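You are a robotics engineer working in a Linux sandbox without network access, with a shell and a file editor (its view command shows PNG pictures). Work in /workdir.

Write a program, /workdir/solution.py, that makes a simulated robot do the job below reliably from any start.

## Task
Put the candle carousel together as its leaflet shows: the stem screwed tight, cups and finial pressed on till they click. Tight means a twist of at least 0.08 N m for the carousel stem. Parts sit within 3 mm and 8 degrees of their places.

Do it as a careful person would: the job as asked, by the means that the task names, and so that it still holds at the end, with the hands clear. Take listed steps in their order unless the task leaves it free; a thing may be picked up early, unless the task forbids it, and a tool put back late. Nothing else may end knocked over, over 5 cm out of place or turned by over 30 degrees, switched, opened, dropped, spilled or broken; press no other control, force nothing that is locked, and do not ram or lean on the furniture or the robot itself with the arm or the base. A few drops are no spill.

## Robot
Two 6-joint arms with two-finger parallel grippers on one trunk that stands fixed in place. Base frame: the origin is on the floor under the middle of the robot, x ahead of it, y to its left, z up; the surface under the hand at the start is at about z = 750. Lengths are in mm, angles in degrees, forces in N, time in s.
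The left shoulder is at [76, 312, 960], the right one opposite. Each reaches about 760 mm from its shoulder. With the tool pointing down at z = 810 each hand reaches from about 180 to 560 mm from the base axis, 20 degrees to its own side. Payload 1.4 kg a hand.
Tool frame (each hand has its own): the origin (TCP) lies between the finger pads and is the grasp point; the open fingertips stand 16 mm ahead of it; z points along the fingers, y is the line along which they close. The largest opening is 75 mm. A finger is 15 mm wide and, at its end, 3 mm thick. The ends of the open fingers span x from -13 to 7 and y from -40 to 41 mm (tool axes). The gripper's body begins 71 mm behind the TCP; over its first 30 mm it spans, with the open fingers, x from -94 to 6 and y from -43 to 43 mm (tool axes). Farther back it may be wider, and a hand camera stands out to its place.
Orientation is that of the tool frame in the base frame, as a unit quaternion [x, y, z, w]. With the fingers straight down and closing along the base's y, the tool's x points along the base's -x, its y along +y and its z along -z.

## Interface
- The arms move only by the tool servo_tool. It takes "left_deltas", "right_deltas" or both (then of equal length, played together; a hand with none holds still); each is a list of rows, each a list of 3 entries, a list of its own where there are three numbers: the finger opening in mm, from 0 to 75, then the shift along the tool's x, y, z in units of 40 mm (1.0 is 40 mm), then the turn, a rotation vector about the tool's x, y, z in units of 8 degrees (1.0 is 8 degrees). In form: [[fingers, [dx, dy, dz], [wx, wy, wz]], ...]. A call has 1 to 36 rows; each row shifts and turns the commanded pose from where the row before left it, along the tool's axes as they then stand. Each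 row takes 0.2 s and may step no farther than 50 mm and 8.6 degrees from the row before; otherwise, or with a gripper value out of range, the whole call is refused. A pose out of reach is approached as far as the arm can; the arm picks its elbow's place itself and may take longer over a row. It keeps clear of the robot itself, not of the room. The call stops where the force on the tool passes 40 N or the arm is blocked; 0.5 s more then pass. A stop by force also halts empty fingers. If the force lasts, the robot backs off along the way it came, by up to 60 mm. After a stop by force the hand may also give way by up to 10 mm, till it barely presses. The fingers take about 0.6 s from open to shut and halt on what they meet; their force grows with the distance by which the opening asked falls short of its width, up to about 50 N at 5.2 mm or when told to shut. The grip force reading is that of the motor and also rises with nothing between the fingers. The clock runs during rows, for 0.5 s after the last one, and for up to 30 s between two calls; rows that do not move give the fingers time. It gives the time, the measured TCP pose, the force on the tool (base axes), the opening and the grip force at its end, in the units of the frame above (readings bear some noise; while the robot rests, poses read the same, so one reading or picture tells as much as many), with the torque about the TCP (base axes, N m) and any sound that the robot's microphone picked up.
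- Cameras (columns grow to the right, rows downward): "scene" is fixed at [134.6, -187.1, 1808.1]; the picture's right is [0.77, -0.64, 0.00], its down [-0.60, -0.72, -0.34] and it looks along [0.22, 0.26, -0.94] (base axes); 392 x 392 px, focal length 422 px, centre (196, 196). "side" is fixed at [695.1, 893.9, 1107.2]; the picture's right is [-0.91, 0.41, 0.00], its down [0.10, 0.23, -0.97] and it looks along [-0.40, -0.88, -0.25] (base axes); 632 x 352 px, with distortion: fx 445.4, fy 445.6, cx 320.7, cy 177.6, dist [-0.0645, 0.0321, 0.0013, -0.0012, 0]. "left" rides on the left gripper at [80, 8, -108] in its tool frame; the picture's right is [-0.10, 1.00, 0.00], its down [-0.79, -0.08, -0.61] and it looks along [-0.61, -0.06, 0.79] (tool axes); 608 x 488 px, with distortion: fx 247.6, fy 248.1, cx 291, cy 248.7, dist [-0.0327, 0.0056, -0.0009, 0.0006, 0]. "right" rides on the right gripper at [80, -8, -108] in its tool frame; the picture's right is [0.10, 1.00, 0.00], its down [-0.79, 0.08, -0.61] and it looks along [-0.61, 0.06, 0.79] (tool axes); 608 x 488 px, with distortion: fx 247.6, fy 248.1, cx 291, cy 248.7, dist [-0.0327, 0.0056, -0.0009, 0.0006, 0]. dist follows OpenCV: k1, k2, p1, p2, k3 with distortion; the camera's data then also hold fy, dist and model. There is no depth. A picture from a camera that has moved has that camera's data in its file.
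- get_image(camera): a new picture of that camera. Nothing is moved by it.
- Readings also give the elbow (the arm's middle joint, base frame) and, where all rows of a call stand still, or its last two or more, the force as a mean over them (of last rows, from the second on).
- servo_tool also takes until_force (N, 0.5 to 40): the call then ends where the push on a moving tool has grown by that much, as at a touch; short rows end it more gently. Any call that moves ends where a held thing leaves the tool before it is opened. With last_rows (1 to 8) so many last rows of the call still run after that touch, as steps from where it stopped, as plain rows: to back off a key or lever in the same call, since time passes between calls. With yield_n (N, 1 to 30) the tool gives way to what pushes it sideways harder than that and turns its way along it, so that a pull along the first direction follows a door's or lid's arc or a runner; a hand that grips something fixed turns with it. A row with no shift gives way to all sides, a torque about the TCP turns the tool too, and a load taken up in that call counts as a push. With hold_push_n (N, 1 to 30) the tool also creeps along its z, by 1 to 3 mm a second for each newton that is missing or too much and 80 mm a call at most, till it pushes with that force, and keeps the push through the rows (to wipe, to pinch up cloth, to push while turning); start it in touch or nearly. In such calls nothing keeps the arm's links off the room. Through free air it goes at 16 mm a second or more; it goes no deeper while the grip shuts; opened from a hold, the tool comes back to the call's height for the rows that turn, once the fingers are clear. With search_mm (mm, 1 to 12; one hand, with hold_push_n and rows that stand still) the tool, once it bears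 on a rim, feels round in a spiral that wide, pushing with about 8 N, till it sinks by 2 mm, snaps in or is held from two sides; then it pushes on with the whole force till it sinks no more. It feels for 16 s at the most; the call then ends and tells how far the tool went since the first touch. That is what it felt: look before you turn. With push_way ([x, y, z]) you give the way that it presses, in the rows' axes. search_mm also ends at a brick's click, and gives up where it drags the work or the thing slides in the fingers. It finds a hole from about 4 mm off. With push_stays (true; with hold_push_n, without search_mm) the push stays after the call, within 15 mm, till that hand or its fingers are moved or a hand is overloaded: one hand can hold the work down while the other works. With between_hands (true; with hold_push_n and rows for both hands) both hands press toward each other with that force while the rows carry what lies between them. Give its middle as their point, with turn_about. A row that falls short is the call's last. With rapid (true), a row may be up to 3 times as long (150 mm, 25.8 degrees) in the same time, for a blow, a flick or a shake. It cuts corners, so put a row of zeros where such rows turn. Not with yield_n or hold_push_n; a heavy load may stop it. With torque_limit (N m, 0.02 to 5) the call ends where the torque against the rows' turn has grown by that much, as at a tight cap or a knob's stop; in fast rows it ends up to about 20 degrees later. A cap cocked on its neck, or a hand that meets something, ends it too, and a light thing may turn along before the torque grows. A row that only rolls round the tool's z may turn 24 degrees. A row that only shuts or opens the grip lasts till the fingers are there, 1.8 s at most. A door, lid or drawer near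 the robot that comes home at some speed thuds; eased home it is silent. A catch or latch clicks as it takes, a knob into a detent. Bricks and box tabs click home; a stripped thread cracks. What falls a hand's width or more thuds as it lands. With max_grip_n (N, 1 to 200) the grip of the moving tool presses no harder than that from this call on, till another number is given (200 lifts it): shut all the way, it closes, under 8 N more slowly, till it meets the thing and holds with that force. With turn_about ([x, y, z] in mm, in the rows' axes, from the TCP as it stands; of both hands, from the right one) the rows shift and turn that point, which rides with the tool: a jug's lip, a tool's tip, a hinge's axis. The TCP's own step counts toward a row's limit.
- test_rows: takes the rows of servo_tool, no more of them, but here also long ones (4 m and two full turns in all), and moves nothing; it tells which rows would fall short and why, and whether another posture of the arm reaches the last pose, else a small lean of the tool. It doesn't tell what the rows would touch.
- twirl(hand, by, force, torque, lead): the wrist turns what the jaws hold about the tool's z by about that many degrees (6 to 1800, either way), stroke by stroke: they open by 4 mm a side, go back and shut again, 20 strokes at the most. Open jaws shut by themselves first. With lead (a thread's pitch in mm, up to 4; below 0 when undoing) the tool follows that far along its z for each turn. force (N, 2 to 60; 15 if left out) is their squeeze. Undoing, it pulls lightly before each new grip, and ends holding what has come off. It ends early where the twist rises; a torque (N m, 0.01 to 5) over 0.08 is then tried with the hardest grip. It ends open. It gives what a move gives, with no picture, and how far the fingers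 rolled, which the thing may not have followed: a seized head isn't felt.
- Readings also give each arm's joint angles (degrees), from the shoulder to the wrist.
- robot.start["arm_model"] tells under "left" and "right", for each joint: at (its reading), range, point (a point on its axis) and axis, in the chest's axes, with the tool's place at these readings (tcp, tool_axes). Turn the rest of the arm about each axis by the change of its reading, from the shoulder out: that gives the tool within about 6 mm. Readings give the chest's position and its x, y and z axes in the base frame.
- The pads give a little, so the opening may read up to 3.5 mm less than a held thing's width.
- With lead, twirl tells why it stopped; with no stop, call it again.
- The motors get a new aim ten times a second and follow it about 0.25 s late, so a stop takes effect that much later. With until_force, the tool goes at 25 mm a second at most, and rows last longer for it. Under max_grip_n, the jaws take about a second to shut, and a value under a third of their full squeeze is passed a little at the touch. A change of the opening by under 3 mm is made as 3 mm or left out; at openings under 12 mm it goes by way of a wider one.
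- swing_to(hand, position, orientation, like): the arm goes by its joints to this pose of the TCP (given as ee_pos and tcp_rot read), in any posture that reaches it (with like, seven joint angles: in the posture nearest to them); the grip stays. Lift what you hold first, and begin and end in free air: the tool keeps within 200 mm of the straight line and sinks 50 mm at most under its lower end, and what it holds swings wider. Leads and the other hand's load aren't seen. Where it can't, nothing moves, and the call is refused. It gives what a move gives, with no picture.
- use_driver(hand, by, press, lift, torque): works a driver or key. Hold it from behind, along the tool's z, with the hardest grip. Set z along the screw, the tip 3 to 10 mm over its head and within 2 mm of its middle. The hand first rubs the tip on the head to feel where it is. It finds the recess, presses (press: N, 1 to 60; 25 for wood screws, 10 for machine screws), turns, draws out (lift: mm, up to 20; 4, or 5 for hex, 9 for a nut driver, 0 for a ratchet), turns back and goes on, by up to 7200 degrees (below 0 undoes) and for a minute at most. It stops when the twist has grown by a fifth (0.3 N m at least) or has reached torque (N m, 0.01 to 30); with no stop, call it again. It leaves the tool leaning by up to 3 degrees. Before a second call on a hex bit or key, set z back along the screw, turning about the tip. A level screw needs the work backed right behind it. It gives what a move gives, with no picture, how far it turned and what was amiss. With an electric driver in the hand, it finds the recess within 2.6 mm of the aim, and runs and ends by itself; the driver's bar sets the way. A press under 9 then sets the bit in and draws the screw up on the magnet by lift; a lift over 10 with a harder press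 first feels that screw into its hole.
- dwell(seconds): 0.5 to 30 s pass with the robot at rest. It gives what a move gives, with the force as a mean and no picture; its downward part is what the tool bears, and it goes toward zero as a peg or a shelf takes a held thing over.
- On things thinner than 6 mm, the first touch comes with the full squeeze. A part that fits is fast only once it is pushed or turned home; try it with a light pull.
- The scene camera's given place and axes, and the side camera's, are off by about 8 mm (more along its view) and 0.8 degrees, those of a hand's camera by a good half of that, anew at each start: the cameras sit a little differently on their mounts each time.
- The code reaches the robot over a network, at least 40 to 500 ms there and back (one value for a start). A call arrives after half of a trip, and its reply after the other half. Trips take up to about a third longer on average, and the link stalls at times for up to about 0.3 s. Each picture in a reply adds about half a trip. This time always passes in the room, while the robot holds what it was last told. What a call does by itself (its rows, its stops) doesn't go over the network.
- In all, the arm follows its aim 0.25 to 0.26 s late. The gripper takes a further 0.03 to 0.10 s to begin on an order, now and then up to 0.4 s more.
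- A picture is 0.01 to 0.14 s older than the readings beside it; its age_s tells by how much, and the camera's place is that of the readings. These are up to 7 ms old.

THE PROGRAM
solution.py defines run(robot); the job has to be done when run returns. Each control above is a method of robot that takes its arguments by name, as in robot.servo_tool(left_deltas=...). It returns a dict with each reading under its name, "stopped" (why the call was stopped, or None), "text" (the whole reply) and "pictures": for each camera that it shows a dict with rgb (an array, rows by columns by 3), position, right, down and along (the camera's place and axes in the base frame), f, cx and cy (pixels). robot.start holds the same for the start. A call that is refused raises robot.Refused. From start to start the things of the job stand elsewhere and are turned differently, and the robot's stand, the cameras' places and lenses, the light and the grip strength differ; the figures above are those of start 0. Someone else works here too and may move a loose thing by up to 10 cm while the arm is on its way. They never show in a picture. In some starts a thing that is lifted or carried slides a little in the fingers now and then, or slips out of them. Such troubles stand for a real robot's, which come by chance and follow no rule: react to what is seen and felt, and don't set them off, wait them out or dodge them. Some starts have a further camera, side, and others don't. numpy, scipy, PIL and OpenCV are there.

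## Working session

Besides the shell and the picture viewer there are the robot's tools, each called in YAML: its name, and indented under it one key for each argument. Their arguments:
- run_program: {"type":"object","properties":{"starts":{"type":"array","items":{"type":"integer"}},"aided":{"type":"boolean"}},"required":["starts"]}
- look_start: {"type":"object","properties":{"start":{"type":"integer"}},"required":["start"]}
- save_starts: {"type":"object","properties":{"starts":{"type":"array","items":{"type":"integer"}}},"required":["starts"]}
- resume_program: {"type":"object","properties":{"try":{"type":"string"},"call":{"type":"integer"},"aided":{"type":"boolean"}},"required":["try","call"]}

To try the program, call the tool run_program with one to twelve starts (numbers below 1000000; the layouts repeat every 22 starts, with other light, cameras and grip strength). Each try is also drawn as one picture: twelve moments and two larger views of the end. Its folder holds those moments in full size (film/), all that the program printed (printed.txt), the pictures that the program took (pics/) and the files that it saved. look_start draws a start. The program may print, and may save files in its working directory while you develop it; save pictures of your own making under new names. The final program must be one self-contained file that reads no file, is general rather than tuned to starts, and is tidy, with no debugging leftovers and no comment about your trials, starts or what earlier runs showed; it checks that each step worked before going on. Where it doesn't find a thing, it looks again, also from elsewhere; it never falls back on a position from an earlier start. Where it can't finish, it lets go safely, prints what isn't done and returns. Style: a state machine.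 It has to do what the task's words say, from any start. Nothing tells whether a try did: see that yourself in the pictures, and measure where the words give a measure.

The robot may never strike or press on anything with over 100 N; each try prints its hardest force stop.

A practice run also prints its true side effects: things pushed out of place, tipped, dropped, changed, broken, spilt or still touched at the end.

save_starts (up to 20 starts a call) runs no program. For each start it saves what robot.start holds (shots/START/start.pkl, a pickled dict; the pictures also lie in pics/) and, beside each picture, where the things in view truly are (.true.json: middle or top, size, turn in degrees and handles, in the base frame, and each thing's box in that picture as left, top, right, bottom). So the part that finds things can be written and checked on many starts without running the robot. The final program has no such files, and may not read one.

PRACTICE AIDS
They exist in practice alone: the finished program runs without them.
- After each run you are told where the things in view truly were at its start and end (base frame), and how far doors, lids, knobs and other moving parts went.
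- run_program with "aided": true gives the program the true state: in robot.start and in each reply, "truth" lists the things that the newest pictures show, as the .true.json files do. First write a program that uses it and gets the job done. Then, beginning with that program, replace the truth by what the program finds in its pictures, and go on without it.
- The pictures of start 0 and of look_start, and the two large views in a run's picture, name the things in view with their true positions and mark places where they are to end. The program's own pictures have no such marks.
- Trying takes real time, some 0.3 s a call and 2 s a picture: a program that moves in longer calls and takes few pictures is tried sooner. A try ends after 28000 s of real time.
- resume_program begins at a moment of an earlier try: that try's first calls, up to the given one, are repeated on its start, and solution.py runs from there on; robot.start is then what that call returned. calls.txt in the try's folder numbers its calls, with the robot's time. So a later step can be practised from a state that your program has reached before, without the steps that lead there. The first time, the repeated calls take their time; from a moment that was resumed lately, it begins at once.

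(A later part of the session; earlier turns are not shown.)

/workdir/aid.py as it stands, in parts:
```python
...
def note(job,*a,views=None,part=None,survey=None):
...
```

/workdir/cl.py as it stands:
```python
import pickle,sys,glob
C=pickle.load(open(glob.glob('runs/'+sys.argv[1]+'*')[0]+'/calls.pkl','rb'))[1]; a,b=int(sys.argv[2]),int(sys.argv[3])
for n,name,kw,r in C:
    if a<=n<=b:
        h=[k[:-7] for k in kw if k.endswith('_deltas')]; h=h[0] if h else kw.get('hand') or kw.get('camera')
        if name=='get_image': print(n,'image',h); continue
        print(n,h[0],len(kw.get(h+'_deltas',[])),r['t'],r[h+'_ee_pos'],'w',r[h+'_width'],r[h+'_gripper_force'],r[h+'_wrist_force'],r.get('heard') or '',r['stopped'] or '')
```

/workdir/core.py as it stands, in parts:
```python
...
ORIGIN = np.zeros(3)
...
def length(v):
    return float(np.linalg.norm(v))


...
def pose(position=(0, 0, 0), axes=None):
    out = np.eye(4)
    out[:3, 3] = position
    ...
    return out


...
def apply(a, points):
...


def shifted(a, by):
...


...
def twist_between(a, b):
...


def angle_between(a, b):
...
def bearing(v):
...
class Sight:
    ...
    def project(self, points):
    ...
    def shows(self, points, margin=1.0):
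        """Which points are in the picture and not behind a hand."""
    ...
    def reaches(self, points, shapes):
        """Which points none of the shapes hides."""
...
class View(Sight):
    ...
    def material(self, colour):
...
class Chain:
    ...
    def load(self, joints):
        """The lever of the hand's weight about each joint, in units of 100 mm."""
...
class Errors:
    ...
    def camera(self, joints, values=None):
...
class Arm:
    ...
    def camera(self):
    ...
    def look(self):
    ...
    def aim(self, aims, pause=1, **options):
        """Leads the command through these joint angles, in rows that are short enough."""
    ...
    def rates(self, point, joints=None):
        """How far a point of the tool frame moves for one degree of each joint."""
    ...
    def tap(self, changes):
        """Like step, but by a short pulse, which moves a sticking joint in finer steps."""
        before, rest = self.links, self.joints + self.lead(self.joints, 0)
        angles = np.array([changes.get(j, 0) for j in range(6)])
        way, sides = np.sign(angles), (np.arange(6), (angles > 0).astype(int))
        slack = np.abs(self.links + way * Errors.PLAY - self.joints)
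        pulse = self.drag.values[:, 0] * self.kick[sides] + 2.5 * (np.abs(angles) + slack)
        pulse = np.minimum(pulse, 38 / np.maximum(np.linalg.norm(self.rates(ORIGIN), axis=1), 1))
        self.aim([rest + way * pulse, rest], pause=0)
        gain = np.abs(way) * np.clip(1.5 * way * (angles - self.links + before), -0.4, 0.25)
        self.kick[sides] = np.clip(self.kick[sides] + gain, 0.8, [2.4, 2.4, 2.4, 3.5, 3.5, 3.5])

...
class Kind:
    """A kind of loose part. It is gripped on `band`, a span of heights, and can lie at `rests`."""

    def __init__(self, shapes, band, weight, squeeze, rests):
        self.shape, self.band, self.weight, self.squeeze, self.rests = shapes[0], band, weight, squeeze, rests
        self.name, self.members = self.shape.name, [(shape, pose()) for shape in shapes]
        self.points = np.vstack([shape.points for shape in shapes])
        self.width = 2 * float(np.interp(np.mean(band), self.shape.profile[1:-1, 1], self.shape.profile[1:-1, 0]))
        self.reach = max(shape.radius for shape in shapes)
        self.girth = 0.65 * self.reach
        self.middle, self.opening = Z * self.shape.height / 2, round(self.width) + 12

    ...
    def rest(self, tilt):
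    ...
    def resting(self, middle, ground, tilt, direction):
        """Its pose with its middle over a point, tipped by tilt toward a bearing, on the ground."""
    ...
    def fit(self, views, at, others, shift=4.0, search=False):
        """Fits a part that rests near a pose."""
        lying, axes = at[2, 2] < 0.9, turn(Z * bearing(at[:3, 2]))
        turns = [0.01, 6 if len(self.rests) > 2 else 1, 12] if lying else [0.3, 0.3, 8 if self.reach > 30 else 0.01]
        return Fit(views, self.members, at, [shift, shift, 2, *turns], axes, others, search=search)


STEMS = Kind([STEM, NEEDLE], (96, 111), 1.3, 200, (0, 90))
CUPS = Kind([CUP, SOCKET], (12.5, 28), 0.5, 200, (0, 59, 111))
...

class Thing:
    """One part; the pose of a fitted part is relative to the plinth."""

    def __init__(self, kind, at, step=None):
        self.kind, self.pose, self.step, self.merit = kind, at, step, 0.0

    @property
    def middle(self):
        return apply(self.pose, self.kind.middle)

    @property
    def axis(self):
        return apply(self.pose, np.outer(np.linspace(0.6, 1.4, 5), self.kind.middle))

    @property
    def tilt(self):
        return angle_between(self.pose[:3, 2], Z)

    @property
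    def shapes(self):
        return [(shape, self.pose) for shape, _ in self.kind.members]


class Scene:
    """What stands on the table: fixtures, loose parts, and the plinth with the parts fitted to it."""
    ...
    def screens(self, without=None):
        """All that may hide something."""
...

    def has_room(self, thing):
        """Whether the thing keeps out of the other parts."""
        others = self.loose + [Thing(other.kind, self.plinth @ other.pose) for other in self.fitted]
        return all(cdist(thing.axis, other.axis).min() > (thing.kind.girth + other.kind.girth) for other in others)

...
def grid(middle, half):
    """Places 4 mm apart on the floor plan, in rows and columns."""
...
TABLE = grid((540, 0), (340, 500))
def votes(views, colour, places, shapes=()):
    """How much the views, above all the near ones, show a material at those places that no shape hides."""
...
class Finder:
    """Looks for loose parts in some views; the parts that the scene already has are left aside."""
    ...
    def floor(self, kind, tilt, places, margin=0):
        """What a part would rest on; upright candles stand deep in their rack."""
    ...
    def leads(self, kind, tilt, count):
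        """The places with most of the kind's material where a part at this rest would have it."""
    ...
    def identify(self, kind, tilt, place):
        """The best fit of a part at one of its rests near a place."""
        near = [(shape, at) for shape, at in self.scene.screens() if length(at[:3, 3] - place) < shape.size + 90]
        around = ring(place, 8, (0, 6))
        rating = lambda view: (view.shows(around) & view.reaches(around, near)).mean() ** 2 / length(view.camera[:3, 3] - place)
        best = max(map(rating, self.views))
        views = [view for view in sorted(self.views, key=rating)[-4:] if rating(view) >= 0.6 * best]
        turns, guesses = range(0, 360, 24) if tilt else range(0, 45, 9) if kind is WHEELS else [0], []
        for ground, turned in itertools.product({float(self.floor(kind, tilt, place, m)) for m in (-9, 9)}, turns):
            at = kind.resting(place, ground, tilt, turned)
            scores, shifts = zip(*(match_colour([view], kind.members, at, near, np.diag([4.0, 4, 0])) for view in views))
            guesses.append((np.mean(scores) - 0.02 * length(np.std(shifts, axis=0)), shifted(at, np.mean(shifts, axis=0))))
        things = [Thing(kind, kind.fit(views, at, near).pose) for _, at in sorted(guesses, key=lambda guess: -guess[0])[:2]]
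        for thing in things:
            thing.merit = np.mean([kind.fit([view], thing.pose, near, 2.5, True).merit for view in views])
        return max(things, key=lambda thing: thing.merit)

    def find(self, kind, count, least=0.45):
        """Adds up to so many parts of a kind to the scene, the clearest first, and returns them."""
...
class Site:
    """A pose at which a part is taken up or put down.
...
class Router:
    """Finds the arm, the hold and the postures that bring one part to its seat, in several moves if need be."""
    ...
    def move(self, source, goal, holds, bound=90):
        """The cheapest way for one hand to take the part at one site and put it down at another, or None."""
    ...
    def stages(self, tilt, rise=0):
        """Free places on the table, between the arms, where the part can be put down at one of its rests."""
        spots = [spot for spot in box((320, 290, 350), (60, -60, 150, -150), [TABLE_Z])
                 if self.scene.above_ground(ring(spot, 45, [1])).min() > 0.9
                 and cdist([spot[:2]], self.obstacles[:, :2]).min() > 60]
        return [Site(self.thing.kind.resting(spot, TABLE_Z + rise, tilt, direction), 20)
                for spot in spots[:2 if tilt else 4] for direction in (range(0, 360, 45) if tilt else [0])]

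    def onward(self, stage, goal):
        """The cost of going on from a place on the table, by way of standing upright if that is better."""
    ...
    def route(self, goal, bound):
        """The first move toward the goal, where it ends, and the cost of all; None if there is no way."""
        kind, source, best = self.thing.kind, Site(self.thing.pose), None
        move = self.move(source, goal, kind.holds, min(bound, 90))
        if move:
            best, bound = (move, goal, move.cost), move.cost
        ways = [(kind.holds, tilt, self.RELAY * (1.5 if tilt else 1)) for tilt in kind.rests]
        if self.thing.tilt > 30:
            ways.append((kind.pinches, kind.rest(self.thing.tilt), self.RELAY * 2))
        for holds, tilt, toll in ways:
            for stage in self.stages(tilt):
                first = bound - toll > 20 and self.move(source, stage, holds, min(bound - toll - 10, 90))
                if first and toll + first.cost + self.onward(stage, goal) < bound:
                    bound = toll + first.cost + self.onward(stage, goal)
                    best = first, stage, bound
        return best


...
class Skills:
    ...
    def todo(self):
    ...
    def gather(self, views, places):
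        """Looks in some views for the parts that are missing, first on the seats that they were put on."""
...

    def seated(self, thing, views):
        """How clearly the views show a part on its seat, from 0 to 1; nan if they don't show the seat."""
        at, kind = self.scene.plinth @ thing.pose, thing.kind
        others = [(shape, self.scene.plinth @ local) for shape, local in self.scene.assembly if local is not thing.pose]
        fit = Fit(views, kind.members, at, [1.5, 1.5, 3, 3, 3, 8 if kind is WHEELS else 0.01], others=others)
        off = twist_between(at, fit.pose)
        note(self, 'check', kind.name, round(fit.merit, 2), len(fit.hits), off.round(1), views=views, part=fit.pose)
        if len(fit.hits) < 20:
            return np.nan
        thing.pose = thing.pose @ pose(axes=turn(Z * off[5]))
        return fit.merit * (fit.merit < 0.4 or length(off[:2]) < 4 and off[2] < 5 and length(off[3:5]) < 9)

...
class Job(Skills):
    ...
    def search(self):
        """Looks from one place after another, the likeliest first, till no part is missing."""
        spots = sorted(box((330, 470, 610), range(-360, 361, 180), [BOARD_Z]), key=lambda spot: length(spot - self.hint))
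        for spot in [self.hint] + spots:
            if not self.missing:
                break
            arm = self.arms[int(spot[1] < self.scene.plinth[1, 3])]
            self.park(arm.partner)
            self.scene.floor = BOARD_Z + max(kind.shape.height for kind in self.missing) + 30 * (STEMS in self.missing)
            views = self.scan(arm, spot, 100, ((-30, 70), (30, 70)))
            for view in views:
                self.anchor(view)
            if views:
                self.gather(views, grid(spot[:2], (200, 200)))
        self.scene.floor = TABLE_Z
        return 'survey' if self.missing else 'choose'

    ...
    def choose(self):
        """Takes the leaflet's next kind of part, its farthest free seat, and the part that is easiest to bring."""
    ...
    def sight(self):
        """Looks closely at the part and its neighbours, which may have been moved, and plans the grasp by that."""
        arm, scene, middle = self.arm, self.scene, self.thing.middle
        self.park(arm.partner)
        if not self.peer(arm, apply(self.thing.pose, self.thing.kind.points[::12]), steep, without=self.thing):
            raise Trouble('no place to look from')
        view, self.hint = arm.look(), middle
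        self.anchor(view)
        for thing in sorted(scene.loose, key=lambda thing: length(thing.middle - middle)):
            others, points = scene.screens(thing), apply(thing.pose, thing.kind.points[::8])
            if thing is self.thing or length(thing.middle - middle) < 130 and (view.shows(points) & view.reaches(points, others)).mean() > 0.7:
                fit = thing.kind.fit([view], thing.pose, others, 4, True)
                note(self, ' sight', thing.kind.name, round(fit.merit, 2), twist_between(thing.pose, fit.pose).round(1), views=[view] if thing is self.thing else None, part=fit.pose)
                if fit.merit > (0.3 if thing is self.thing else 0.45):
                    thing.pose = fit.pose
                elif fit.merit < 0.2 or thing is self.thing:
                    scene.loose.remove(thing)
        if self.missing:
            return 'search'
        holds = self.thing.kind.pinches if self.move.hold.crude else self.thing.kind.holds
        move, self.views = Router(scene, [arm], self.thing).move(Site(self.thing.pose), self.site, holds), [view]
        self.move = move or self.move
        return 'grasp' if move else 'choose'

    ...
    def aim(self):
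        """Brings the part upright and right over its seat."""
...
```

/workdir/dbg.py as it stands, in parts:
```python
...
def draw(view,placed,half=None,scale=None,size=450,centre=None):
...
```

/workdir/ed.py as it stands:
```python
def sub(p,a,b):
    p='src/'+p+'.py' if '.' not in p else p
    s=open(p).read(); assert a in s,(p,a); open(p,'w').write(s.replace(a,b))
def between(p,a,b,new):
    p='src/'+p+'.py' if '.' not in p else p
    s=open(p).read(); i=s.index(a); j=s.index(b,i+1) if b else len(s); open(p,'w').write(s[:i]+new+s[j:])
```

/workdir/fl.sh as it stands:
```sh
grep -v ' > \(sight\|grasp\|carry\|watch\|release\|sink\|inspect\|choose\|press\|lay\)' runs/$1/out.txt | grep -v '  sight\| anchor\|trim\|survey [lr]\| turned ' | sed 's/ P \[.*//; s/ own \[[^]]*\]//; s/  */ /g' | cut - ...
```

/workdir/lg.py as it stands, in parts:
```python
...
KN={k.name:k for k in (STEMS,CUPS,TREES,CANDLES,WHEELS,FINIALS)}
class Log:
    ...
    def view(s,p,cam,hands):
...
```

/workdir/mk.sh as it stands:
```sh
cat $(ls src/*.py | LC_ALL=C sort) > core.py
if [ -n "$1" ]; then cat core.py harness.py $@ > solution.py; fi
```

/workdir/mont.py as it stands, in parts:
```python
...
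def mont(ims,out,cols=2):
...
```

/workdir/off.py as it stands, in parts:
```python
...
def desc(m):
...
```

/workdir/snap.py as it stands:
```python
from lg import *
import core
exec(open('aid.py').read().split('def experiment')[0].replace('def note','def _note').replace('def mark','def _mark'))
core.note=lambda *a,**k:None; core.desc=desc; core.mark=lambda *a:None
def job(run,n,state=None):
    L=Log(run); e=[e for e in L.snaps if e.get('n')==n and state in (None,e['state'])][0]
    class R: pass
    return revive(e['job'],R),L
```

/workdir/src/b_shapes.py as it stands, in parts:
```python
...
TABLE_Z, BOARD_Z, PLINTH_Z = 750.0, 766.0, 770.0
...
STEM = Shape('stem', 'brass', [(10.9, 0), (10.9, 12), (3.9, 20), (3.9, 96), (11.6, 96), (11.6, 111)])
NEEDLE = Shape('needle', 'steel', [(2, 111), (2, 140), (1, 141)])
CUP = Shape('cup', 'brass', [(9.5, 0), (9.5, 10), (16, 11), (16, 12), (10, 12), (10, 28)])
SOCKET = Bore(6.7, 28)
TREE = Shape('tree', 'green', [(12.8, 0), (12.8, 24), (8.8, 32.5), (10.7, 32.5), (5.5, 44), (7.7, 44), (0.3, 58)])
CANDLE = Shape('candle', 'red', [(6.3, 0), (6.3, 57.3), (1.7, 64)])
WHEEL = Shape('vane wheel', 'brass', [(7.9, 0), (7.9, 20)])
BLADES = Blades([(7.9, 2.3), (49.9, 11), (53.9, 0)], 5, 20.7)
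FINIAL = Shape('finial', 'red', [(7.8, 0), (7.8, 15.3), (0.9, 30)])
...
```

```bash
cd /workdir && cat > t62.py <<'E'
from snap import *
J,L=job('033_start51',436,'choose'); S=J.scene
th=[t for t in S.loose if t.kind is CUPS][0]
J.step=J.todo[0]; goal=J.seat
R=Router(S,J.arms,th); site=Site(th.pose)
print(goal.pose[:3,3],[s.pose[:3,3].round() for s in R.stages(0)])
for st in R.stages(0): print('up',st.pose[:3,3].round(),R.onward(st,goal))
for st in R.stages(111):
    print(st.pose[:3,3].round(),round(bearing(st.pose[:3,2])),desc(R.move(site,st,CUPS.pinches)),desc(R.move(st,R.stages(0)[0],CUPS.holds)),R.onward(st,goal))
for st in R.stages(59):
    print(st.pose[:3,3].round(),round(bearing(st.pose[:3,2])),desc(R.move(site,st,CUPS.pinches)),desc(R.move(st,R.stages(0)[0],CUPS.holds)),R.onward(st,goal))
print([(round(angle_between(h.held[:3,2],-Z)*np.sign(h.held[0,2])),h.point[2],round(h.cost)) for h in CUPS.holds])
E
python t62.py
```

```text
[440.79  65.76 771.15] [array([320.,  60., 750.]), array([320., -60., 750.]), array([320., 150., 750.]), array([ 320., -150.,  750.])]
up [320.  60. 750.] 11.809709603863771
up [320. -60. 750.] 11.839522357403434
up [320. 150. 750.] 11.80886004006918
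up [ 320. -150.  750.] 13.763440923712585
[307.  60. 769.] 0 l c7 l-110 a10 0/1>0/0 NONE inf
[311.  51. 769.] 45 l c7 l-110 a10 0/1>0/0 NONE inf
[320.  47. 769.] 90 l c11 l-109 a10 171/5>-159/4 NONE inf
[329.  51. 769.] 135 l c12 l109 a10 171/5>-114/4 NONE inf
[333.  60. 769.] 180 l c12 l109 a10 171/5>-69/4 NONE inf
[329.  69. 769.] -135 l c7 l-110 a10 0/1>0/0 NONE inf
[320.  73. 769.] -90 l c7 l-110 a10 0/1>0/0 NONE inf
[311.  69. 769.] -45 l c7 l-110 a10 0/1>0/0 NONE inf
[307. -60. 769.] 0 l c8 l-110 a10 0/1>0/0 NONE inf
[311. -69. 769.] 45 l c8 l-110 a10 0/1>0/0 NONE inf
[320. -73. 769.] 90 l c12 l109 a10 171/5>-159/4 NONE inf
[329. -69. 769.] 135 l c12 l109 a10 171/5>-114/4 NONE inf
[333. -60. 769.] 180 l c12 l109 a10 171/5>-69/4 NONE inf
[329. -51. 769.] -135 l c8 l-110 a10 0/1>0/0 NONE inf
[320. -47. 769.] -90 l c8 l-119 a10 -76/8>-90/8 NONE inf
[311. -51. 769.] -45 l c8 l-119 a10 -76/8>-45/8 NONE inf
[308.  60. 758.] 0 r c28 l70 a10 70/47>-20/12 l c11 l-50 a10 180/8>-59/50 24.531302761345472
[312.  52. 758.] 45 l c24 l80 a10 65/38>52/21 l c11 l-50 a10 -135/8>-59/50 22.902027689753723
[320.  48. 758.] 90 l c16 l90 a10 77/23>71/32 l c11 l29 a7 -90/29>70/29 16.573800508246148
[328.  52. 758.] 135 l c17 l81 a10 61/38>99/26 l c11 l29 a7 -45/29>70/29 24.054794898958438
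[332.  60. 758.] 180 l c19 l81 a10 61/38>167/22 r c18 l-50 a10 39/12>59/50 36.13809702271692
[328.  68. 758.] -135 l c21 l80 a10 65/38>-127/21 r c11 l29 a7 45/29>130/29 24.42707729912628
[320.  72. 758.] -90 l c11 l-110 a10 0/1>-90/50 r c11 l9 a7 90/49>140/9 17.414988722417213
[312.  68. 758.] -45 l c11 l-109 a10 171/5>-63/52 r c11 l-50 a10 135/8>59/50 20.673546825432172
[308. -60. 758.] 0 r c28 l70 a10 70/47>-51/17 r c11 l-50 a10 180/8>59/50 24.52377056828307
[312. -68. 758.] 45 l c24 l81 a10 61/38>57/22 r c11 l-50 a10 -135/8>59/50 18.48531511225252
[320. -72. 758.] 90 l c18 l81 a10 61/38>54/26 l c11 l9 a7 -90/49>-140/9 15.953426842501464
[328. -68. 758.] 135 r c25 l70 a10 70/47>114/12 l c11 l29 a7 -45/29>70/29 24.054243863770086
[332. -60. 758.] 180 r c25 l70 a10 70/47>159/12 l c19 l-50 a10 -39/12>-59/50 37.171147601644606
[328. -52. 758.] -135 l c19 l81 a10 61/38>-147/22 r c11 l29 a7 45/29>130/29 24.42750614581429
[320. -48. 758.] -90 l c10 l-110 a10 0/1>-90/50 r c11 l29 a7 90/29>130/29 18.04991389243289
[312. -52. 758.] -45 l c11 l-109 a10 171/5>-63/52 r c11 l-50 a10 135/8>59/50 22.235604016449415
[(70, np.float64(10.0), 14), (70, np.float64(13.0), 16), (60, np.float64(13.0), 14), (60, np.float64(7.0), 11), (60, np.float64(10.0), 10), (60, np.float64(13.0), 15), (50, np.float64(10.0), 12), (50, np.float64(13.0), 11), (50, np.float64(7.0), 8), (50, np.float64(10.0), 9), (50, np.float64(13.0), 15), (40, np.float64(10.0), 12), (40, np.float64(13.0), 10), (40, np.float64(7.0), 8), (40, np.float64(10.0), 9), (40, np.float64(13.0), 15), (30, np.float64(10.0), 11), (30, np.float64(13.0), 10), (30, np.float64(7.0), 8), (30, np.float64(10.0), 10), (30, np.float64(13.0), 15), (20, np.float64(10.0), 10), (20, np.float64(13.0), 10), (20, np.float64(7.0), 8), (20, np.float64(10.0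), 10), (20, np.float64(13.0), 15), (10, np.float64(10.0), 9), (10, np.float64(13.0), 10), (10, np.float64(7.0), 8), (10, np.float64(10.0), 10), (10, np.float64(13.0), 16), (0, np.float64(10.0), 10), (0, np.float64(13.0), 10), (0, np.float64(7.0), 9), (0, np.float64(10.0), 10), (0, np.float64(13.0), 16), (-10, np.float64(10.0), 11), (-10, np.float64(13.0), 11), (-10, np.float64(7.0), 9), (-10, np.float64(10.0), 11), (-10, np.float64(13.0), 16), (-20, np.float64(13.0), 11), (-20, np.float64(7.0), 12), (-20, np.float64(10.0), 10), (-20, np.float64(13.0), 16), (-30, np.float64(13.0), 12), (-30, np.float64(7.0), 10), (-30, np.float64(10.0), 11), (-30, np.float64(13.0), 16), (-40, np.float64(13.0), 15), (-40, np.float64(7.0), 12), (-40, np.float64(10.0), 10), (-40, np.float64(13.0), 16), (-50, np.float64(13.0), 14), (-50, np.float64(7.0), 11), (-50, np.float64(10.0), 10), (-50, np.float64(13.0), 16), (-60, np.float64(13.0), 14), (-60, np.float64(7.0), 9), (-60, np.float64(10.0), 9), (-60, np.float64(13.0), 15), (-70, np.float64(13.0), 16), (-70, np.float64(7.0), 9), (-70, np.float64(10.0), 8), (-70, np.float64(13.0), 14), (-80, np.float64(2.0), 8), (-80, np.float64(7.0), 8), (-80, np.float64(10.0), 8), (-80, np.float64(13.0), 12), (-90, np.float64(2.0), 6), (-90, np.float64(7.0), 7), (-90, np.float64(10.0), 7), (-90, np.float64(13.0), 10), (-100, np.float64(2.0), 8), (-100, np.float64(7.0), 9), (-100, np.float64(10.0), 9), (-100, np.float64(13.0), 13)]
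```

```bash
cd /workdir && grep -c "left the tool" runs/03[23]*/out.txt; grep -h ' grip ' runs/03[23]*/out.txt | awk '{print $3}' | sort -n | tail -25 | tr '\n' ' '; python - <<'E'
import pickle,numpy as np
np.set_printoptions(precision=2,suppress=True,linewidth=200)
C=pickle.load(open('runs/033_start45/calls.pkl','rb'))[1]
for n,name,kw,r in C:
    if (314<=n<=324 or 333<=n<=342) and name=='servo_tool':
        d=kw['right_deltas']; print(n,r['right_joint angles'],r['right_ee_pos'],np.array(d[0][1])*40,np.array(d[0][2])*8)
E
python - <<'E'
import sys; sys.path.insert(0,'/workdir')
import os; os.chdir('/workdir')
from snap import *
J,L=job('033_start45',328,'choose')
for a in J.arms: print(a.side,a.drag.values.T,a.kick.T,a.errors.values,sep='\n')
E
```

```text
runs/032_start50/out.txt:0
runs/032_start52/out.txt:0
runs/032_start54/out.txt:0
runs/032_start55/out.txt:1
runs/032_start58/out.txt:0
runs/032_start66/out.txt:1
runs/033_start45/out.txt:0
runs/033_start46/out.txt:0
runs/033_start48/out.txt:0
runs/033_start49/out.txt:0
runs/033_start51/out.txt:0
runs/033_start56/out.txt:1
1.5 1.6 1.6 1.6 1.6 1.6 1.6 1.6 1.7 1.7 1.7 1.7 1.8 1.8 1.9 1.9 2.0 2.0 3.1 3.4 3.5 3.9 5.8 6.2 7.3 314 [57.1, 64.8, 0.0, 50.9, 22.7, 86.7, -1.5] [396.5, 235.4, 811.4] [22.19 11.24 17.96] [-0.96  1.67  0.57]
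315 [56.9, 64.8, 0.0, 50.8, 22.4, 85.2, -1.5] [395.6, 237.7, 812.7] [-1.89  1.26  0.86] [-1.43 -0.87  0.1 ]
316 [56.8, 65.1, 0.0, 50.9, 22.3, 85.2, -1.5] [395.7, 236.3, 808.9] [32.02 -2.95 20.16] [-0.02  3.46  0.44]
317 [56.8, 65.8, 0.0, 50.9, 22.3, 85.2, -1.5] [394.9, 234.7, 802.0] [35.61 -1.78 22.25] [-0.09  3.79  0.39]
318 [56.8, 65.8, 0.0, 50.8, 22.3, 85.3, -1.5] [394.6, 235.1, 802.3] [-25.07   0.68 -18.03] [ 0.12 -2.78 -0.26]
319 [56.8, 65.8, 0.0, 50.7, 22.3, 85.3, -1.5] [394.9, 235.2, 803.0] [-31.12   1.54 -22.42] [ 0.14 -3.47 -0.33]
320 [56.8, 65.8, 0.0, 50.7, 22.3, 85.3, -1.5] [395.2, 235.3, 803.3] [-31.4    0.86 -22.75] [ 0.12 -3.49 -0.24]
321 [56.8, 65.8, 0.0, 50.7, 22.3, 85.3, -1.5] [395.1, 235.4, 803.3] [-31.13   0.87 -22.45] [ 0.11 -3.49 -0.29]
322 [56.8, 65.8, 0.0, 50.9, 22.2, 85.3, -1.5] [395.2, 235.1, 802.1] [-30.8    1.2  -22.31] [ 0.09 -3.44 -0.3 ]
323 [56.8, 65.7, 0.0, 51.2, 22.2, 85.3, -1.5] [394.8, 233.8, 800.9] [-29.87   0.78 -21.54] [ 0.11 -3.4  -0.28]
324 [56.7, 65.7, 0.0, 51.2, 22.2, 85.3, -1.5] [395.0, 233.6, 800.8] [ 1.8  -0.33  0.02] [0.02 0.25 0.06]
333 [57.1, 60.9, 0.0, 64.1, 3.2, 86.3, -0.7] [403.6, 248.6, 814.0] [31.71 -4.39 16.4 ] [0.15 1.98 1.53]
334 [57.1, 60.9, 0.0, 64.1, 3.2, 86.3, -0.7] [403.3, 248.9, 814.3] [31.27 -0.28 12.78] [0.01 3.09 0.35]
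335 [57.2, 60.9, 0.0, 64.1, 3.2, 86.3, -0.7] [401.8, 249.6, 814.2] [34.67 -0.09 14.9 ] [-0.09  3.36  0.22]
336 [57.2, 60.9, 0.0, 64.1, 3.2, 86.3, -0.7] [402.4, 249.3, 813.7] [35.14  1.11 15.  ] [-0.18  3.4   0.13]
337 [57.0, 60.9, 0.0, 64.1, 3.2, 86.3, -0.7] [404.1, 248.2, 813.6] [35.34 -1.19 15.27] [0.04 3.4  0.24]
338 [57.0, 60.9, 0.0, 64.1, 3.2, 86.3, -0.7] [404.2, 248.0, 813.6] [35.07 -2.5  14.91] [0.06 3.38 0.35]
339 [57.0, 60.9, 0.0, 64.1, 3.2, 86.3, -0.8] [404.2, 248.1, 813.5] [35.03 -0.71 14.9 ] [0.01 3.4  0.25]
340 [56.9, 60.9, 0.0, 64.1, 3.1, 86.3, -0.8] [404.4, 247.9, 813.4] [34.99 -0.48 15.12] [-0.05  3.36  0.17]
341 [57.0, 61.0, 0.0, 64.1, 3.2, 86.3, -0.8] [404.0, 248.1, 813.4] [35.08 -0.77 15.  ] [-0.04  3.36  0.23]
342 [57.0, 60.9, 0.0, 64.1, 3.1, 86.3, -0.8] [403.8, 248.4, 813.6] [0.03 0.45 0.  ] [-0.01  0.04 -0.01]
left
[[ 0.47  1.14  1.05  0.56  0.84  0.75]
 [ 0.02  0.35 -0.08  0.04  0.02  0.01]
 [ 0.   -0.04 -0.03 -0.33 -1.04  0.  ]]
[[1.5 1.5 1.5 1.5 1.5 1.5]
 [1.5 1.5 1.5 1.5 1.5 1.5]]
[ 0.83 -0.13 -0.25  0.84  2.03  0.4   0.    0.12 -0.01  0.36  0.13  0.    7.29  0.22 -7.65 -0.48 -0.01 -0.13]
right
[[ 0.45  1.93  1.02  0.88  0.88  0.91]
 [-0.16  0.34 -0.06  0.3  -0.12 -0.07]
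 [ 0.   -0.11 -0.05 -0.38 -1.14  0.  ]]
[[1.5  2.4  1.5  1.53 1.5  1.5 ]
 [1.5  1.17 1.5  1.33 1.44 1.5 ]]
[ 0.76  0.31 -1.32  1.44  1.83  0.06  0.    0.12  0.01  0.55  0.07  0.   -7.6   5.17 -6.33 -0.15  0.   -0.11]
```

```bash
cd /workdir && for f in runs/03[23]*/out.txt; do awk -v f=$f '/ choose [a-z]/{c=$0} / grip /{if($3>2.5) print f,$0,"|",c}' $f; done | cut -c1-170; sh fl.sh 033_start46 | tail -22;  sh fl.sh 033_start48 | sed -n '/choose finial/,$p'; sh fl.sh 033_start49 | sed -n '/choose finial/,$p'
```

```text
runs/032_start50/out.txt 461 grip 6.2 24.6 27.4  | 444 choose tree [ 464. -236.  795.] 0 l c14 l-50 a10 -50/50>-56/49 seat 14 
runs/032_start50/out.txt 506 grip 5.8 24.6 27.9  | 490 choose tree [ 545. -287.  795.] 0 r c11 l0 a10 0/0>0/0 seat 11 
runs/032_start54/out.txt 520 grip 3.5 11.9 16.8  | 503 choose candle [555. 380. 801.] 0 l c6 l-29 a2 9/29>-40/29 seat 6 
runs/032_start58/out.txt 421 grip 3.4 17.0 52.9  | 404 choose cup [463. 200. 780.] 0 r c29 l-39 a10 49/39>28/39 seat 29 
runs/033_start45/out.txt 342 grip 7.3 18.0 53.0  | 328 choose cup [394. 241. 782.] 0 r c29 l-39 a7 60/39>51/40 seat 29 
runs/033_start45/out.txt 415 grip 3.1 16.8 53.0  | 401 choose cup [450. 222. 783.] 0 r c30 l-50 a10 50/49>42/50 seat 30 
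runs/033_start49/out.txt 519 grip 3.9 24.6 27.4  | 504 choose tree [ 519. -174.  792.] 0 r c12 l-50 a10 20/50>42/50 seat 12 
689 sunk m [0.82 0.8 0.44] miss [ 0.46 -0.5 0.28] lean [-0.01 -0.37] T [482, 52, 891] -96 0
694 check vane wheel 0.3 239 [-0.6 -0.2 0.1 0.8 -0.7 -0.3] T [482, 52, 891] -96 0
694 > search cpu 203
694 choose finial [ 370. -247. 761.] 90 r c44 l-50 a13 80/39>27/49 seat 44 
701 above 0.77 [-0.7 -1.7 0.7 -0.2 0. -0.2] T [371, -253, 758] 169 90
grasp: the fingers have missed the finial
723 > recover cpu 206
727 > search cpu 206
727 choose finial [ 372. -247. 762.] 89 r c53 l-59 a10 96/30>27/59 seat 53 
734 above 0.78 [-0.4 -0.6 -0.4 0.1 -0. 0.6] T [371, -253, 758] 169 90
740 grip 1.2 14.5 57.8 
746 hover m [0.81 0.64 0.56] miss [ 4.12 5.84 22.31] lean [-0.44 -0.22] T [486, 58, 938] -84 2
754 landed m [0.81 0.63 0.6 ] miss [-0.53 -0.42 1.64] lean [1.79 2.05] T [481, 52, 918] -84 2
755 press 13 [0.25 0.37 1.74] None snap 
758 > review cpu 216
765 check tree 0.74 53 [ 1.2 -0.8 -0.2 -0.4 0.3 -0. ] T [487, 121, 799] -83 0
765 check tree 0.7 70 [-0.5 0.3 1.9 -1.7 -0.6 0. ] T [477, -18, 799] -53 0
765 check candle 0.76 92 [ 0.7 -0.1 -1.3 -0.1 1.8 0. ] T [533, 96, 815] 26 0
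765 check candle 0.7 67 [-0.2 -0.9 0.5 -0.2 1.8 -0. ] T [526, 1, 815] 28 0
765 check candle 0.88 74 [ 1.8 -0.7 0.7 -0.2 -0.5 -0. ] T [438, 103, 815] 57 0
765 check candle 0.79 75 [ 0.7 -0.1 -0.6 1.3 0.7 0. ] T [430, 8, 815] -53 0
end cpu 226.961582597
704 choose finial [ 628. -211. 758.] 90 r c27 l-90 a13 0/29>-45/9 [309. -71. 758.] 107 
708 > search cpu 220
712 found finial 0.72 [ 658. -245. 756.] 90 
712 choose finial [ 658. -245. 756.] 90 r c43 l-119 a13 -16/29>45/29 [309. -71. 758.] 114 
716 above 0.79 [ 0.7 -2.9 0.6 -0.1 -0.4 -0.5] T [656, -248, 758] -107 90
grasp: the fingers have missed the finial
722 > recover cpu 229
726 > search cpu 229
726 choose finial [ 651. -243. 760.] 92 r c30 l-130 a13 -17/37>90/40 [320. -75. 758.] 102 
731 above 0.73 [ 0. -0.6 -1.3 -0. -0.2 -0.2] T [658, -247, 758] 72 90
739 grip 1.2 13.2 51.9 
744 laid 0.73 [ 0.1 1.1 3.1 0.4 -0.3 0. ] 
747 choose finial [320. -59. 758.] 90 r c46 l-59 a13 -90/30>53/59 seat 46 
751 above 0.81 [ 0.2 -0.1 1. -0. -0. -0.1] T [319, -59, 758] -180 90
755 grip 1.3 14.8 52.0 
761 hover m [0.71 0.65 0.36] miss [ 2.55 -2.09 26.74] lean [-1.54 -1.84] T [488, 97, 943] -153 2
769 landed m [0.77 0.67 0.45] miss [-0.8 -2.45 1.6 ] lean [-0.49 -1.72] T [486, 98, 919] -152 0
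770 press 13 [-0.13 -1.94 2.41] None None 
771 press 17 [ 0.23 -1.65 2.39] None None 
772 press 21 [ 0.56 -1.37 2.19] None None 
773 press 25 [-0.69 -2.72 1.73] stopped in row 11 (right hand): the arm was blocked (hand on something outside); the commanded pos
774 press 29 [-3.58 -6.1 -1.06] stopped in row 9 (right hand): the arm was blocked (hand on something outside); the commanded pose
press: the finial does not click
774 > recover cpu 251
782 hover m [0.75 0.69 0.37] miss [-3.26 2.83 14.97] lean [ 0.54 -0.22] T [483, 103, 931] -172 1
792 landed m [0.72 0.67 0.47] miss [1.31 0.47 0.43] lean [-21.38 -12.53] T [487, 99, 919] -174 2
793 press 13 [ 1.68 0.73 -0.27] None snap 
796 > review cpu 258
803 check tree 0.74 116 [-0.5 -1.3 -0.3 0.5 0.4 -0. ] T [494, 168, 799] -57 0
803 check tree 0.57 115 [-1.2 -0.8 2.6 1. 1.2 -0. ] T [479, 29, 799] -74 0
803 check candle 0.68 62 [-0.7 -2.1 1.1 -0.4 0.9 -0. ] T [540, 142, 815] 33 0
803 check candle 0.73 64 [ 0.5 -0.1 0.4 0.1 1.5 -0. ] T [529, 46, 815] 43 0
803 check candle 0.79 134 [ 0.6 -1.5 -1.2 0.7 -0.1 -0. ] T [444, 152, 815] 53 0
803 check candle 0.73 138 [-0.5 -1.6 -0.7 0.4 0.1 0. ] T [434, 57, 815] -66 0
end cpu 265.232773893
735 choose finial [ 461. -192. 771.] 90 r c65 l50 a13 36/40>-17/50 seat 65 
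741 above 0.78 [ 1.7 2.7 2.1 -0.1 0.1 1. ] T [466, -188, 774] -55 90
748 grip 1.1 14.6 60.4 
753 hover m [0.2 0.74 0.54] miss [ 0.15 1.92 22.84] lean [-0.79 -1.56] T [482, 105, 940] 154 2
766 landed m [0.2 0.73 0.45] miss [ 4.66 -0.42 11.28] lean [-30.08 9.35] T [482, 104, 926] 154 1
770 hover m [0.2 0.75 0.41] miss [ 5.24 -0.59 14.34] lean [-29.68 9.38] T [482, 103, 927] 154 1
788 laid 0.55 [ 3.7 2.7 4.4 0.1 -0.8 130. ] 
791 choose finial [324. 62. 765.] 0 l c23 l9 a10 49/9>42/10 seat 23 
794 > search cpu 259
799 found finial 0.78 [316. 68. 762.] 90 
799 choose finial [316. 68. 762.] 90 r c42 l-70 a10 -39/19>42/70 seat 42 
804 above 0.8 [-0.7 -0.2 0.9 -0.1 -0.1 -0.2] T [321, 68, 758] -129 90
809 grip 1.0 14.7 60.6 
814 hover m [0.72 0.61 0.41] miss [ 9.84 1.26 27.96] lean [-0.88 -1.09] T [491, 105, 943] -148 0
819 hover m [0.77 0.65 0.49] miss [ 0.29 4.03 22.3 ] lean [-2.05 -0.7 ] T [480, 105, 939] -157 1
827 landed m [0.73 0.62 0.58] miss [-0.33 -0.85 1.61] lean [-0.29 1.33] T [480, 101, 918] -158 2
828 press 13 [-0.31 0.98 1.73] None snap 
831 > review cpu 277
838 check tree 0.71 130 [-0.3 -0.7 0.3 0.5 -0.3 0. ] T [489, 170, 799] -58 0
838 check tree 0.63 124 [ 0.2 -0.6 0.6 0.1 0.5 -0. ] T [472, 32, 799] -66 0
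838 check candle 0.66 66 [ 0.9 0.8 0.2 1.2 -1.6 -0. ] T [534, 143, 815] 10 0
838 check candle 0.71 74 [ 0.4 0.1 -0.1 0.7 0.4 0. ] T [522, 48, 815] 50 0
838 check candle 0.82 143 [ 0.2 -0.9 0.8 0.5 -0.1 -0. ] T [439, 155, 815] 62 0
838 check candle 0.8 138 [-0.1 -0.5 -0.2 0.5 -0.5 0. ] T [427, 60, 815] -79 0
end cpu 283.047946707
```

```bash
cd /workdir && for s in 55 66; do grep -B4 -A12 "left the tool" runs/032_start$s/out.txt | grep -v anchor | cut -c1-150; done; python cl.py 033_start56 38 46
```

```text
684  above 0.59 [-1.4  1.1 -0.6 -0.2  0.1  0.2] T [467, -95, 776] -90 0 P [467, 97] 83
689 grip 1.2 14.3 29.5 
690 > carry cpu 211
carry: stopped in row 10 (left hand): the held thing left the tool; the commanded pose is now the measured one
691 > recover cpu 211
695 > search cpu 211
700 found vane wheel 0.64 [476. -74. 777.] 0 
700 > choose cpu 213
700 choose vane wheel [476. -74. 777.] 0 l c16 l-50 a10 -38/49>-37/49 seat 16 
700 > sight cpu 217
703  sight vane wheel 0.7 [ 0.4  2.3  0.4 -0.2  0.6  1. ] T [475, -73, 776] -58 0 P [467, 97] 83
703  sight finial 0.74 [ 3.1  0.1  0.3 -0.   0.   0. ] 
703 > grasp cpu 219
34 > grasp cpu 56
36  above 0.77 [ 2.7  1.3  0.6 -0.2 -0.2 -0. ] T [427, -275, 836] -90 0 P [484, 50] -90
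39 grip 1.4 23.1 50.3 
grasp: stopped in row 5 (right hand): the held thing left the tool; the commanded pose is now the measured one
40 > recover cpu 57
44 > search cpu 57
48 found stem 0.77 [ 444. -273.  824.] 0 
48 > choose cpu 60
48 choose stem [ 444. -273.  824.] 0 r c5 l-39 a2 -20/40>70/39 seat 5 
48 > sight cpu 60
50  sight stem 0.52 [ 0.5  1.1 -2.4  0.1  0.4 -0. ] T [427, -275, 836] -90 0 P [484, 50] -90
50  sight tree 0.78 [ 0.4  0.2  0.2  0.   0.  -0. ] 
50  sight tree 0.84 [ 0.7 -0.2  0.4 -0.  -0.1  0.1] 
38 r 2 127.2 [477.0, -375.8, 868.3] w 35.1 0.1 [1.0, -0.2, -0.5]  
39 r 2 128.3 [477.0, -375.8, 868.1] w 35.1 0.0 [-1.1, 0.2, 0.2]  
40 r 3 129.8 [477.1, -376.0, 868.3] w 22.9 53.7 [-0.3, 0.5, 0.4]  
41 r 10 132.1 [480.4, -376.4, 903.2] w 3.6 54.2 [-0.5, -0.6, -1.3]  stopped in row 9 (right hand): the held thing left the tool; the commanded pose is now the measured one
42 l 3 133.4 [275.0, 388.9, 989.0] w 74.9 0.0 [0.7, 0.5, 1.1]  
43 r 3 134.7 [480.3, -376.3, 902.8] w 3.6 53.7 [-0.2, 0.5, -1.5]  
44 r 3 136.2 [480.3, -376.7, 902.9] w 34.6 0.0 [1.0, -0.2, -0.3]  
45 r 11 139.1 [480.0, -376.8, 941.0] w 34.6 0.2 [-0.1, -0.3, -0.1]  
46 r 14 142.9 [445.3, -348.7, 984.3] w 74.6 0.1 [1.0, 0.0, -0.3]  
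```

```bash
cd /workdir && python - <<'E'
from ed import *
sub('g_plan','''        if self.thing.tilt > 30:
            ways.append((kind.pinches, kind.rest(self.thing.tilt), self.RELAY * 2))
''','''        ways += [(kind.pinches, tilt, self.RELAY * 2) for tilt in kind.rests[1:] if self.thing.tilt > 30]
''')
sub('d_arm','''        pulse = np.minimum(pulse, 38 / np.maximum(np.linalg.norm(self.rates(ORIGIN), axis=1), 1))
        self.aim([rest + way * pulse, rest], pause=0)
''','''        most = 38 / np.maximum(np.linalg.norm(self.rates(ORIGIN), axis=1), 1)
        pulses = [pulse] if (np.abs(way) * pulse < most).all() else [np.minimum(0.7 * pulse, most)] * 2
        self.aim([rest + way * each for each in pulses] + [rest], pause=0)
''')
sub('f_scene','''    """A kind of loose part. It is gripped on `band`, a span of heights, and can lie at `rests`."""

    def __init__(self, shapes, band, weight, squeeze, rests):''','''    """A kind of loose part. It is gripped on `band`, a span of heights, and can lie at the tilts `rests`.

    Its `middle` is the point of its axis that stands out most in a picture.
    """

    def __init__(self, shapes, middle, band, weight, squeeze, rests):''')
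sub('f_scene','''        self.middle, self.opening = Z * self.shape.height / 2, round(self.width) + 12''','''        self.middle, self.opening = Z * middle, round(self.width) + 12''')
between('f_scene','STEMS = Kind','\n\nclass Thing','''STEMS = Kind([STEM, NEEDLE], 103, (96, 111), 1.3, 200, (0, 90))
CUPS = Kind([CUP, SOCKET], 14, (12.5, 28), 0.5, 200, (0, 59, 111))
TREES = Kind([TREE], 26, (2, 24), 0.1, 30, (0, 90))
CANDLES = Kind([CANDLE], 32, (32, 54), 0.1, 20, (0, 90))
WHEELS = Kind([WHEEL, BLADES], 10, (8.5, 20), 0.4, 30, (0,))
FINIALS = Kind([FINIAL], 13, (1, 15.3), 0.1, 200, (0, 90))
''')
sub('f_scene','''np.outer(np.linspace(0.6, 1.4, 5), self.kind.middle))''','''np.outer(np.linspace(0.3, 0.7, 5), self.kind.shape.height * Z))''')
sub('f_scene','''        turns = [0.01, 6 if len(self.rests) > 2 else 1, 12] if lying else [0.3, 0.3, 8 if self.reach > 30 else 0.01]
''','''        turns = [0.01, 6 if len(self.rests) > 2 else 2, 12] if lying else [2, 2, 8] if self.reach > 30 else [0.3, 0.3, 0.01]
''')
sub('f_scene','''    def has_room(self, thing):''','''    def propped(self, kind, place, tilt, direction):
        """The pose in which a lying part comes to rest on the edges under it, from a tilt on."""
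        def laid(angle):
            at = kind.resting(place, 0, angle, direction)
            points = apply(at, kind.points)
            at = shifted(at, (self.ground(points) - points[:, 2]).max() * Z)
            return apply(at, kind.points).mean(axis=0)[2], angle, at

        best = laid(tilt)
        for way in (3, -3):
            while abs(best[1] - tilt) < 30 and laid(best[1] + way)[0] < best[0]:
                best = laid(best[1] + way)
        return best[2]

    def has_room(self, thing):''')
between('fz_find','''        turns, guesses = range(0, 360, 24)''','''            scores, shifts''','''        turns = np.arange(0, 360, min(24, 700 / kind.shape.height)) if tilt else range(0, 45, 9) if kind is WHEELS else [0]
        starts = [kind.resting(place, ground, tilt, turned)
                  for ground in {float(self.floor(kind, tilt, place, margin)) for margin in (-9, 9)} for turned in turns]
        propped, guesses = [self.scene.propped(kind, place, tilt, turned) for turned in turns if tilt], []
        for at in starts + [at for at in propped if abs(angle_between(at[:3, 2], Z) - tilt) > 4]:
''')
sub('h_job','''    def seated(self, thing, views):''','''    def refresh(self, things, views):
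        """Fits known parts anew in those views that show them well, and forgets the ones that are gone."""
        for thing in things:
            others, points = self.scene.screens(thing), apply(thing.pose, thing.kind.points[::8])
            good = [view for view in views if length(thing.middle - view.camera[:3, 3]) < 300
                    and (view.shows(points) & view.reaches(points, others)).mean() > 0.7]
            if good:
                fit = thing.kind.fit(good, thing.pose, others, 4, True)
                note(self, ' sight', thing.kind.name, round(fit.merit, 2), twist_between(thing.pose, fit.pose).round(1))
                if fit.merit > 0.45:
                    thing.pose = fit.pose
                elif fit.merit < 0.2:
                    self.scene.loose.remove(thing)

    def seated(self, thing, views):''')
between('h_job','''        for thing in sorted(scene.loose, key=lambda thing: length(thing.middle - middle)):''','''        if self.missing:''','''        fit = thing.kind.fit([view], thing.pose, scene.screens(thing), 4, True)
        note(self, ' target', thing.kind.name, round(fit.merit, 2), twist_between(thing.pose, fit.pose).round(1), views=[view], part=fit.pose)
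        thing.pose = fit.pose
        if fit.merit < 0.3:
            scene.loose.remove(thing)
        self.refresh([other for other in scene.loose if other is not thing and length(other.middle - self.hint) < 130], [view])
''')
sub('h_job','''        arm, scene, middle = self.arm, self.scene, self.thing.middle
''','''        arm, scene, thing = self.arm, self.scene, self.thing
''')
sub('h_job','''apply(self.thing.pose, self.thing.kind.points[::12]), steep, without=self.thing)''','''apply(thing.pose, thing.kind.points[::12]), steep, without=thing)''')
sub('h_job','''view, self.hint = arm.look(), middle''','''view, self.hint = arm.look(), thing.middle''')
sub('h_job','''        holds = self.thing.kind.pinches if self.move.hold.crude else self.thing.kind.holds
        move, self.views = Router(scene, [arm], self.thing).move(Site(self.thing.pose), self.site, holds), [view]
''','''        holds = thing.kind.pinches if self.move.hold.crude else thing.kind.holds
        move, self.views = Router(scene, [arm], thing).move(Site(thing.pose), self.site, holds), [view]
''')
sub('h_job','''            if views:
                self.gather(views, grid(spot[:2], (200, 200)))''','''            if views:
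                self.refresh(list(self.scene.loose), views)
                self.gather(views, grid(spot[:2], (200, 200)))''')
E
grep -n "middle" src/*.py aid.py | grep -v "^src/[abcd]" | cut -c1-190
```

```text
src/f_scene.py:22:    Its `middle` is the point of its axis that stands out most in a picture.
src/f_scene.py:25:    def __init__(self, shapes, middle, band, weight, squeeze, rests):
src/f_scene.py:32:        self.middle, self.opening = Z * middle, round(self.width) + 12
src/f_scene.py:70:    def resting(self, middle, ground, tilt, direction):
src/f_scene.py:71:        """Its pose with its middle over a point, tipped by tilt toward a bearing, on the ground."""
src/f_scene.py:73:        foot = np.asarray(middle, float)[:2] - (axes @ self.middle)[:2]
src/f_scene.py:99:    def middle(self):
src/f_scene.py:100:        return apply(self.pose, self.kind.middle)
src/fz_find.py:3:def grid(middle, half):
src/fz_find.py:5:    xs, ys = (np.arange(-reach, reach + 1, 4) + at for at, reach in zip(middle, half))
src/fz_find.py:65:    middle = places.reshape(-1, 3)[shares.argmax()]
src/fz_find.py:66:    fit = max((Fit([view], scene.features, pose(middle, turn(Z * yaw)), [4, 4, 3, 0.5, 0.5, 4]) for yaw in range(0, 360, 12)),
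src/fz_find.py:84:        height = kind.resting(ORIGIN, 0, tilt, 0)[2] @ np.r_[kind.middle if tilt else Z * np.mean(kind.band), 1]
src/h_job.py:114:                note(self, 'found', kind.name, round(thing.merit, 2), thing.middle.round(), round(thing.tilt))
src/h_job.py:120:            good = [view for view in views if length(thing.middle - view.camera[:3, 3]) < 300
src/h_job.py:351:        note(self, 'choose', kind.name, self.thing.middle.round(), round(self.thing.tilt), desc(self.move), 'seat' if self.site.aimed else self.site.pose[:3, 3].round(), rou
src/h_job.py:360:        view, self.hint = arm.look(), thing.middle
src/h_job.py:367:        self.refresh([other for other in scene.loose if other is not thing and length(other.middle - self.hint) < 130], [view])
src/h_job.py:435:        thing.pose = thing.kind.resting(apply(arm.tool @ self.held, thing.kind.middle), TABLE_Z, tilt, bearing(at[:3, 2]))
aid.py:15:            t=min(T,key=lambda t:length(t['centre']-apply(part,K.middle))); tr='T %s %d %d'%([int(c) for c in t['centre']],t['yaw'],t['tilt'])
```

```bash
cd /workdir && python - <<'E'
from ed import *
sub('g_plan','''        return [Site(self.thing.kind.resting(spot, TABLE_Z + rise, tilt, direction), 20)
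                for spot in spots[:2 if tilt else 4] for direction in (range(0, 360, 45) if tilt else [0])]
''','''        poses = [self.thing.kind.resting(spot, TABLE_Z + rise, tilt, direction)
                 for spot in spots[:2 if tilt else 4] for direction in (range(0, 360, 45) if tilt else [0])]
        return [Site(at, 20) for at in poses if self.scene.ground(at[:3, 3], 20) == TABLE_Z]
''')
E
sh mk.sh; cat > t63.py <<'E'
from snap import *
L=Log('033_start56'); sv=[e for e in L.snaps if 'views' in e][1]
class C: marks=sv['marks']
S=Scene(C); S.sheet=sv['sheet']; S.loose=[Thing(KN[k],p) for k,p in sv['loose']]
V=[L.view(*v) for v in sv['views']]
F=Finder(S,V); t0=time.process_time()
for tilt in STEMS.rests:
    for p in F.leads(STEMS,tilt,3):
        th=F.identify(STEMS,tilt,p); print(tilt,p,round(th.merit,2),th.middle,th.pose[:3,3],th.tilt,time.process_time()-t0)
th=F.find(STEMS,1)
if th:
    th=th[0]; mont([draw(v,th.shapes,size=300) for v in V if v.shows(th.axis).any()][:8],'v1.png',4)
    J,_=job('033_start56',32,'choose'); J.calibration.marks=sv['marks']; J.scene.loose=S.loose; t0=time.process_time(); J.choose(); print(desc(J.move),J.site.aimed,J.site.pose[:3,3],time.process_time()-t0)
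E
OMP_NUM_THREADS=1 python t63.py
```

```text
0 [ 496.   -296.    869.36] 0.07 [ 495.75 -295.89  868.89] [ 495.77 -295.94  765.89] 0.03025580036208545 1.787760435
0 [ 484.   -312.    869.36] 0.05 [ 486.13 -311.76  868.38] [ 486.1  -311.68  765.38] 0.04934614542366828 1.9569875250000002
0 [608.  400.  853.5] 0.05 [611.04 397.31 853.01] [610.98 397.34 750.01] 0.03223330797923707 2.064769103
90 [ 540.   -268.    777.46] 0.18 [ 538.18 -269.81  775.36] [ 639.34 -255.62  762.14] 82.62476667671189 5.261401674
90 [ 520.   -292.    777.46] 0.17 [ 521.52 -292.88  776.2 ] [ 589.07 -215.12  776.75] 90.30665498159935 6.873601013
90 [ 548.   -304.    777.46] 0.14 [ 549.09 -304.03  778.13] [ 545.85 -201.09  777.29] 89.53205018833668 8.533599415
```

```bash
cd /workdir && cat > t64.py <<'E'
from snap import *
L=Log('033_start56'); sv=[e for e in L.snaps if 'views' in e][1]
class C: marks=sv['marks']
S=Scene(C); S.sheet=sv['sheet']; S.loose=[Thing(KN[k],p) for k,p in sv['loose']]
V=[L.view(*v) for v in sv['views']]
places=TABLE+(S.ground(TABLE)+11)[...,None]*Z
m=votes(V,'brass',places,S.screens())
ims=[cv2.resize(cv2.cvtColor((np.clip(m,0,1)**.5*255).astype(np.uint8)[::-1,::-1],cv2.COLOR_GRAY2BGR),(500,500))]
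for v in V:
    if v.shows(np.array([[555,-450,765.]]))[0]:
        c=v.project(np.array([555,-450,765.]))[0]; print(c,v.camera[:3,3])
        k=3; M=np.array([[k,0,250-k*c[0]],[0,k,250-k*c[1]]])
        ims.append(cv2.warpAffine(v.rgb.astype(np.uint8)[...,::-1].copy(),M,(500,500))); ims.append(cv2.cvtColor(cv2.warpAffine((v.material('brass')*255).astype(np.uint8),M,(500,500)),cv2.COLOR_GRAY2BGR))
mont(ims[:9],'v1.png',3)
E
OMP_NUM_THREADS=1 python t64.py
```

```text
[146.92 269.58] [ 342.36  132.32 1054.15]
[233.71 179.41] [473.12 161.38 976.03]
[ 17.44 129.79] [310.52 -42.94 969.92]
[ 34.86 281.26] [ 340.31  233.71 1079.51]
[  7.05 101.21] [ 363.67  -72.5  1031.11]
[341.88 207.97] [ 330.81 -199.01 1052.06]
[335.75 221.03] [ 282.19 -363.78 1079.56]
[240.94 160.31] [ 317.77 -488.52 1051.69]
[205.39  90.15] [ 415.47 -346.33 1053.35]
```

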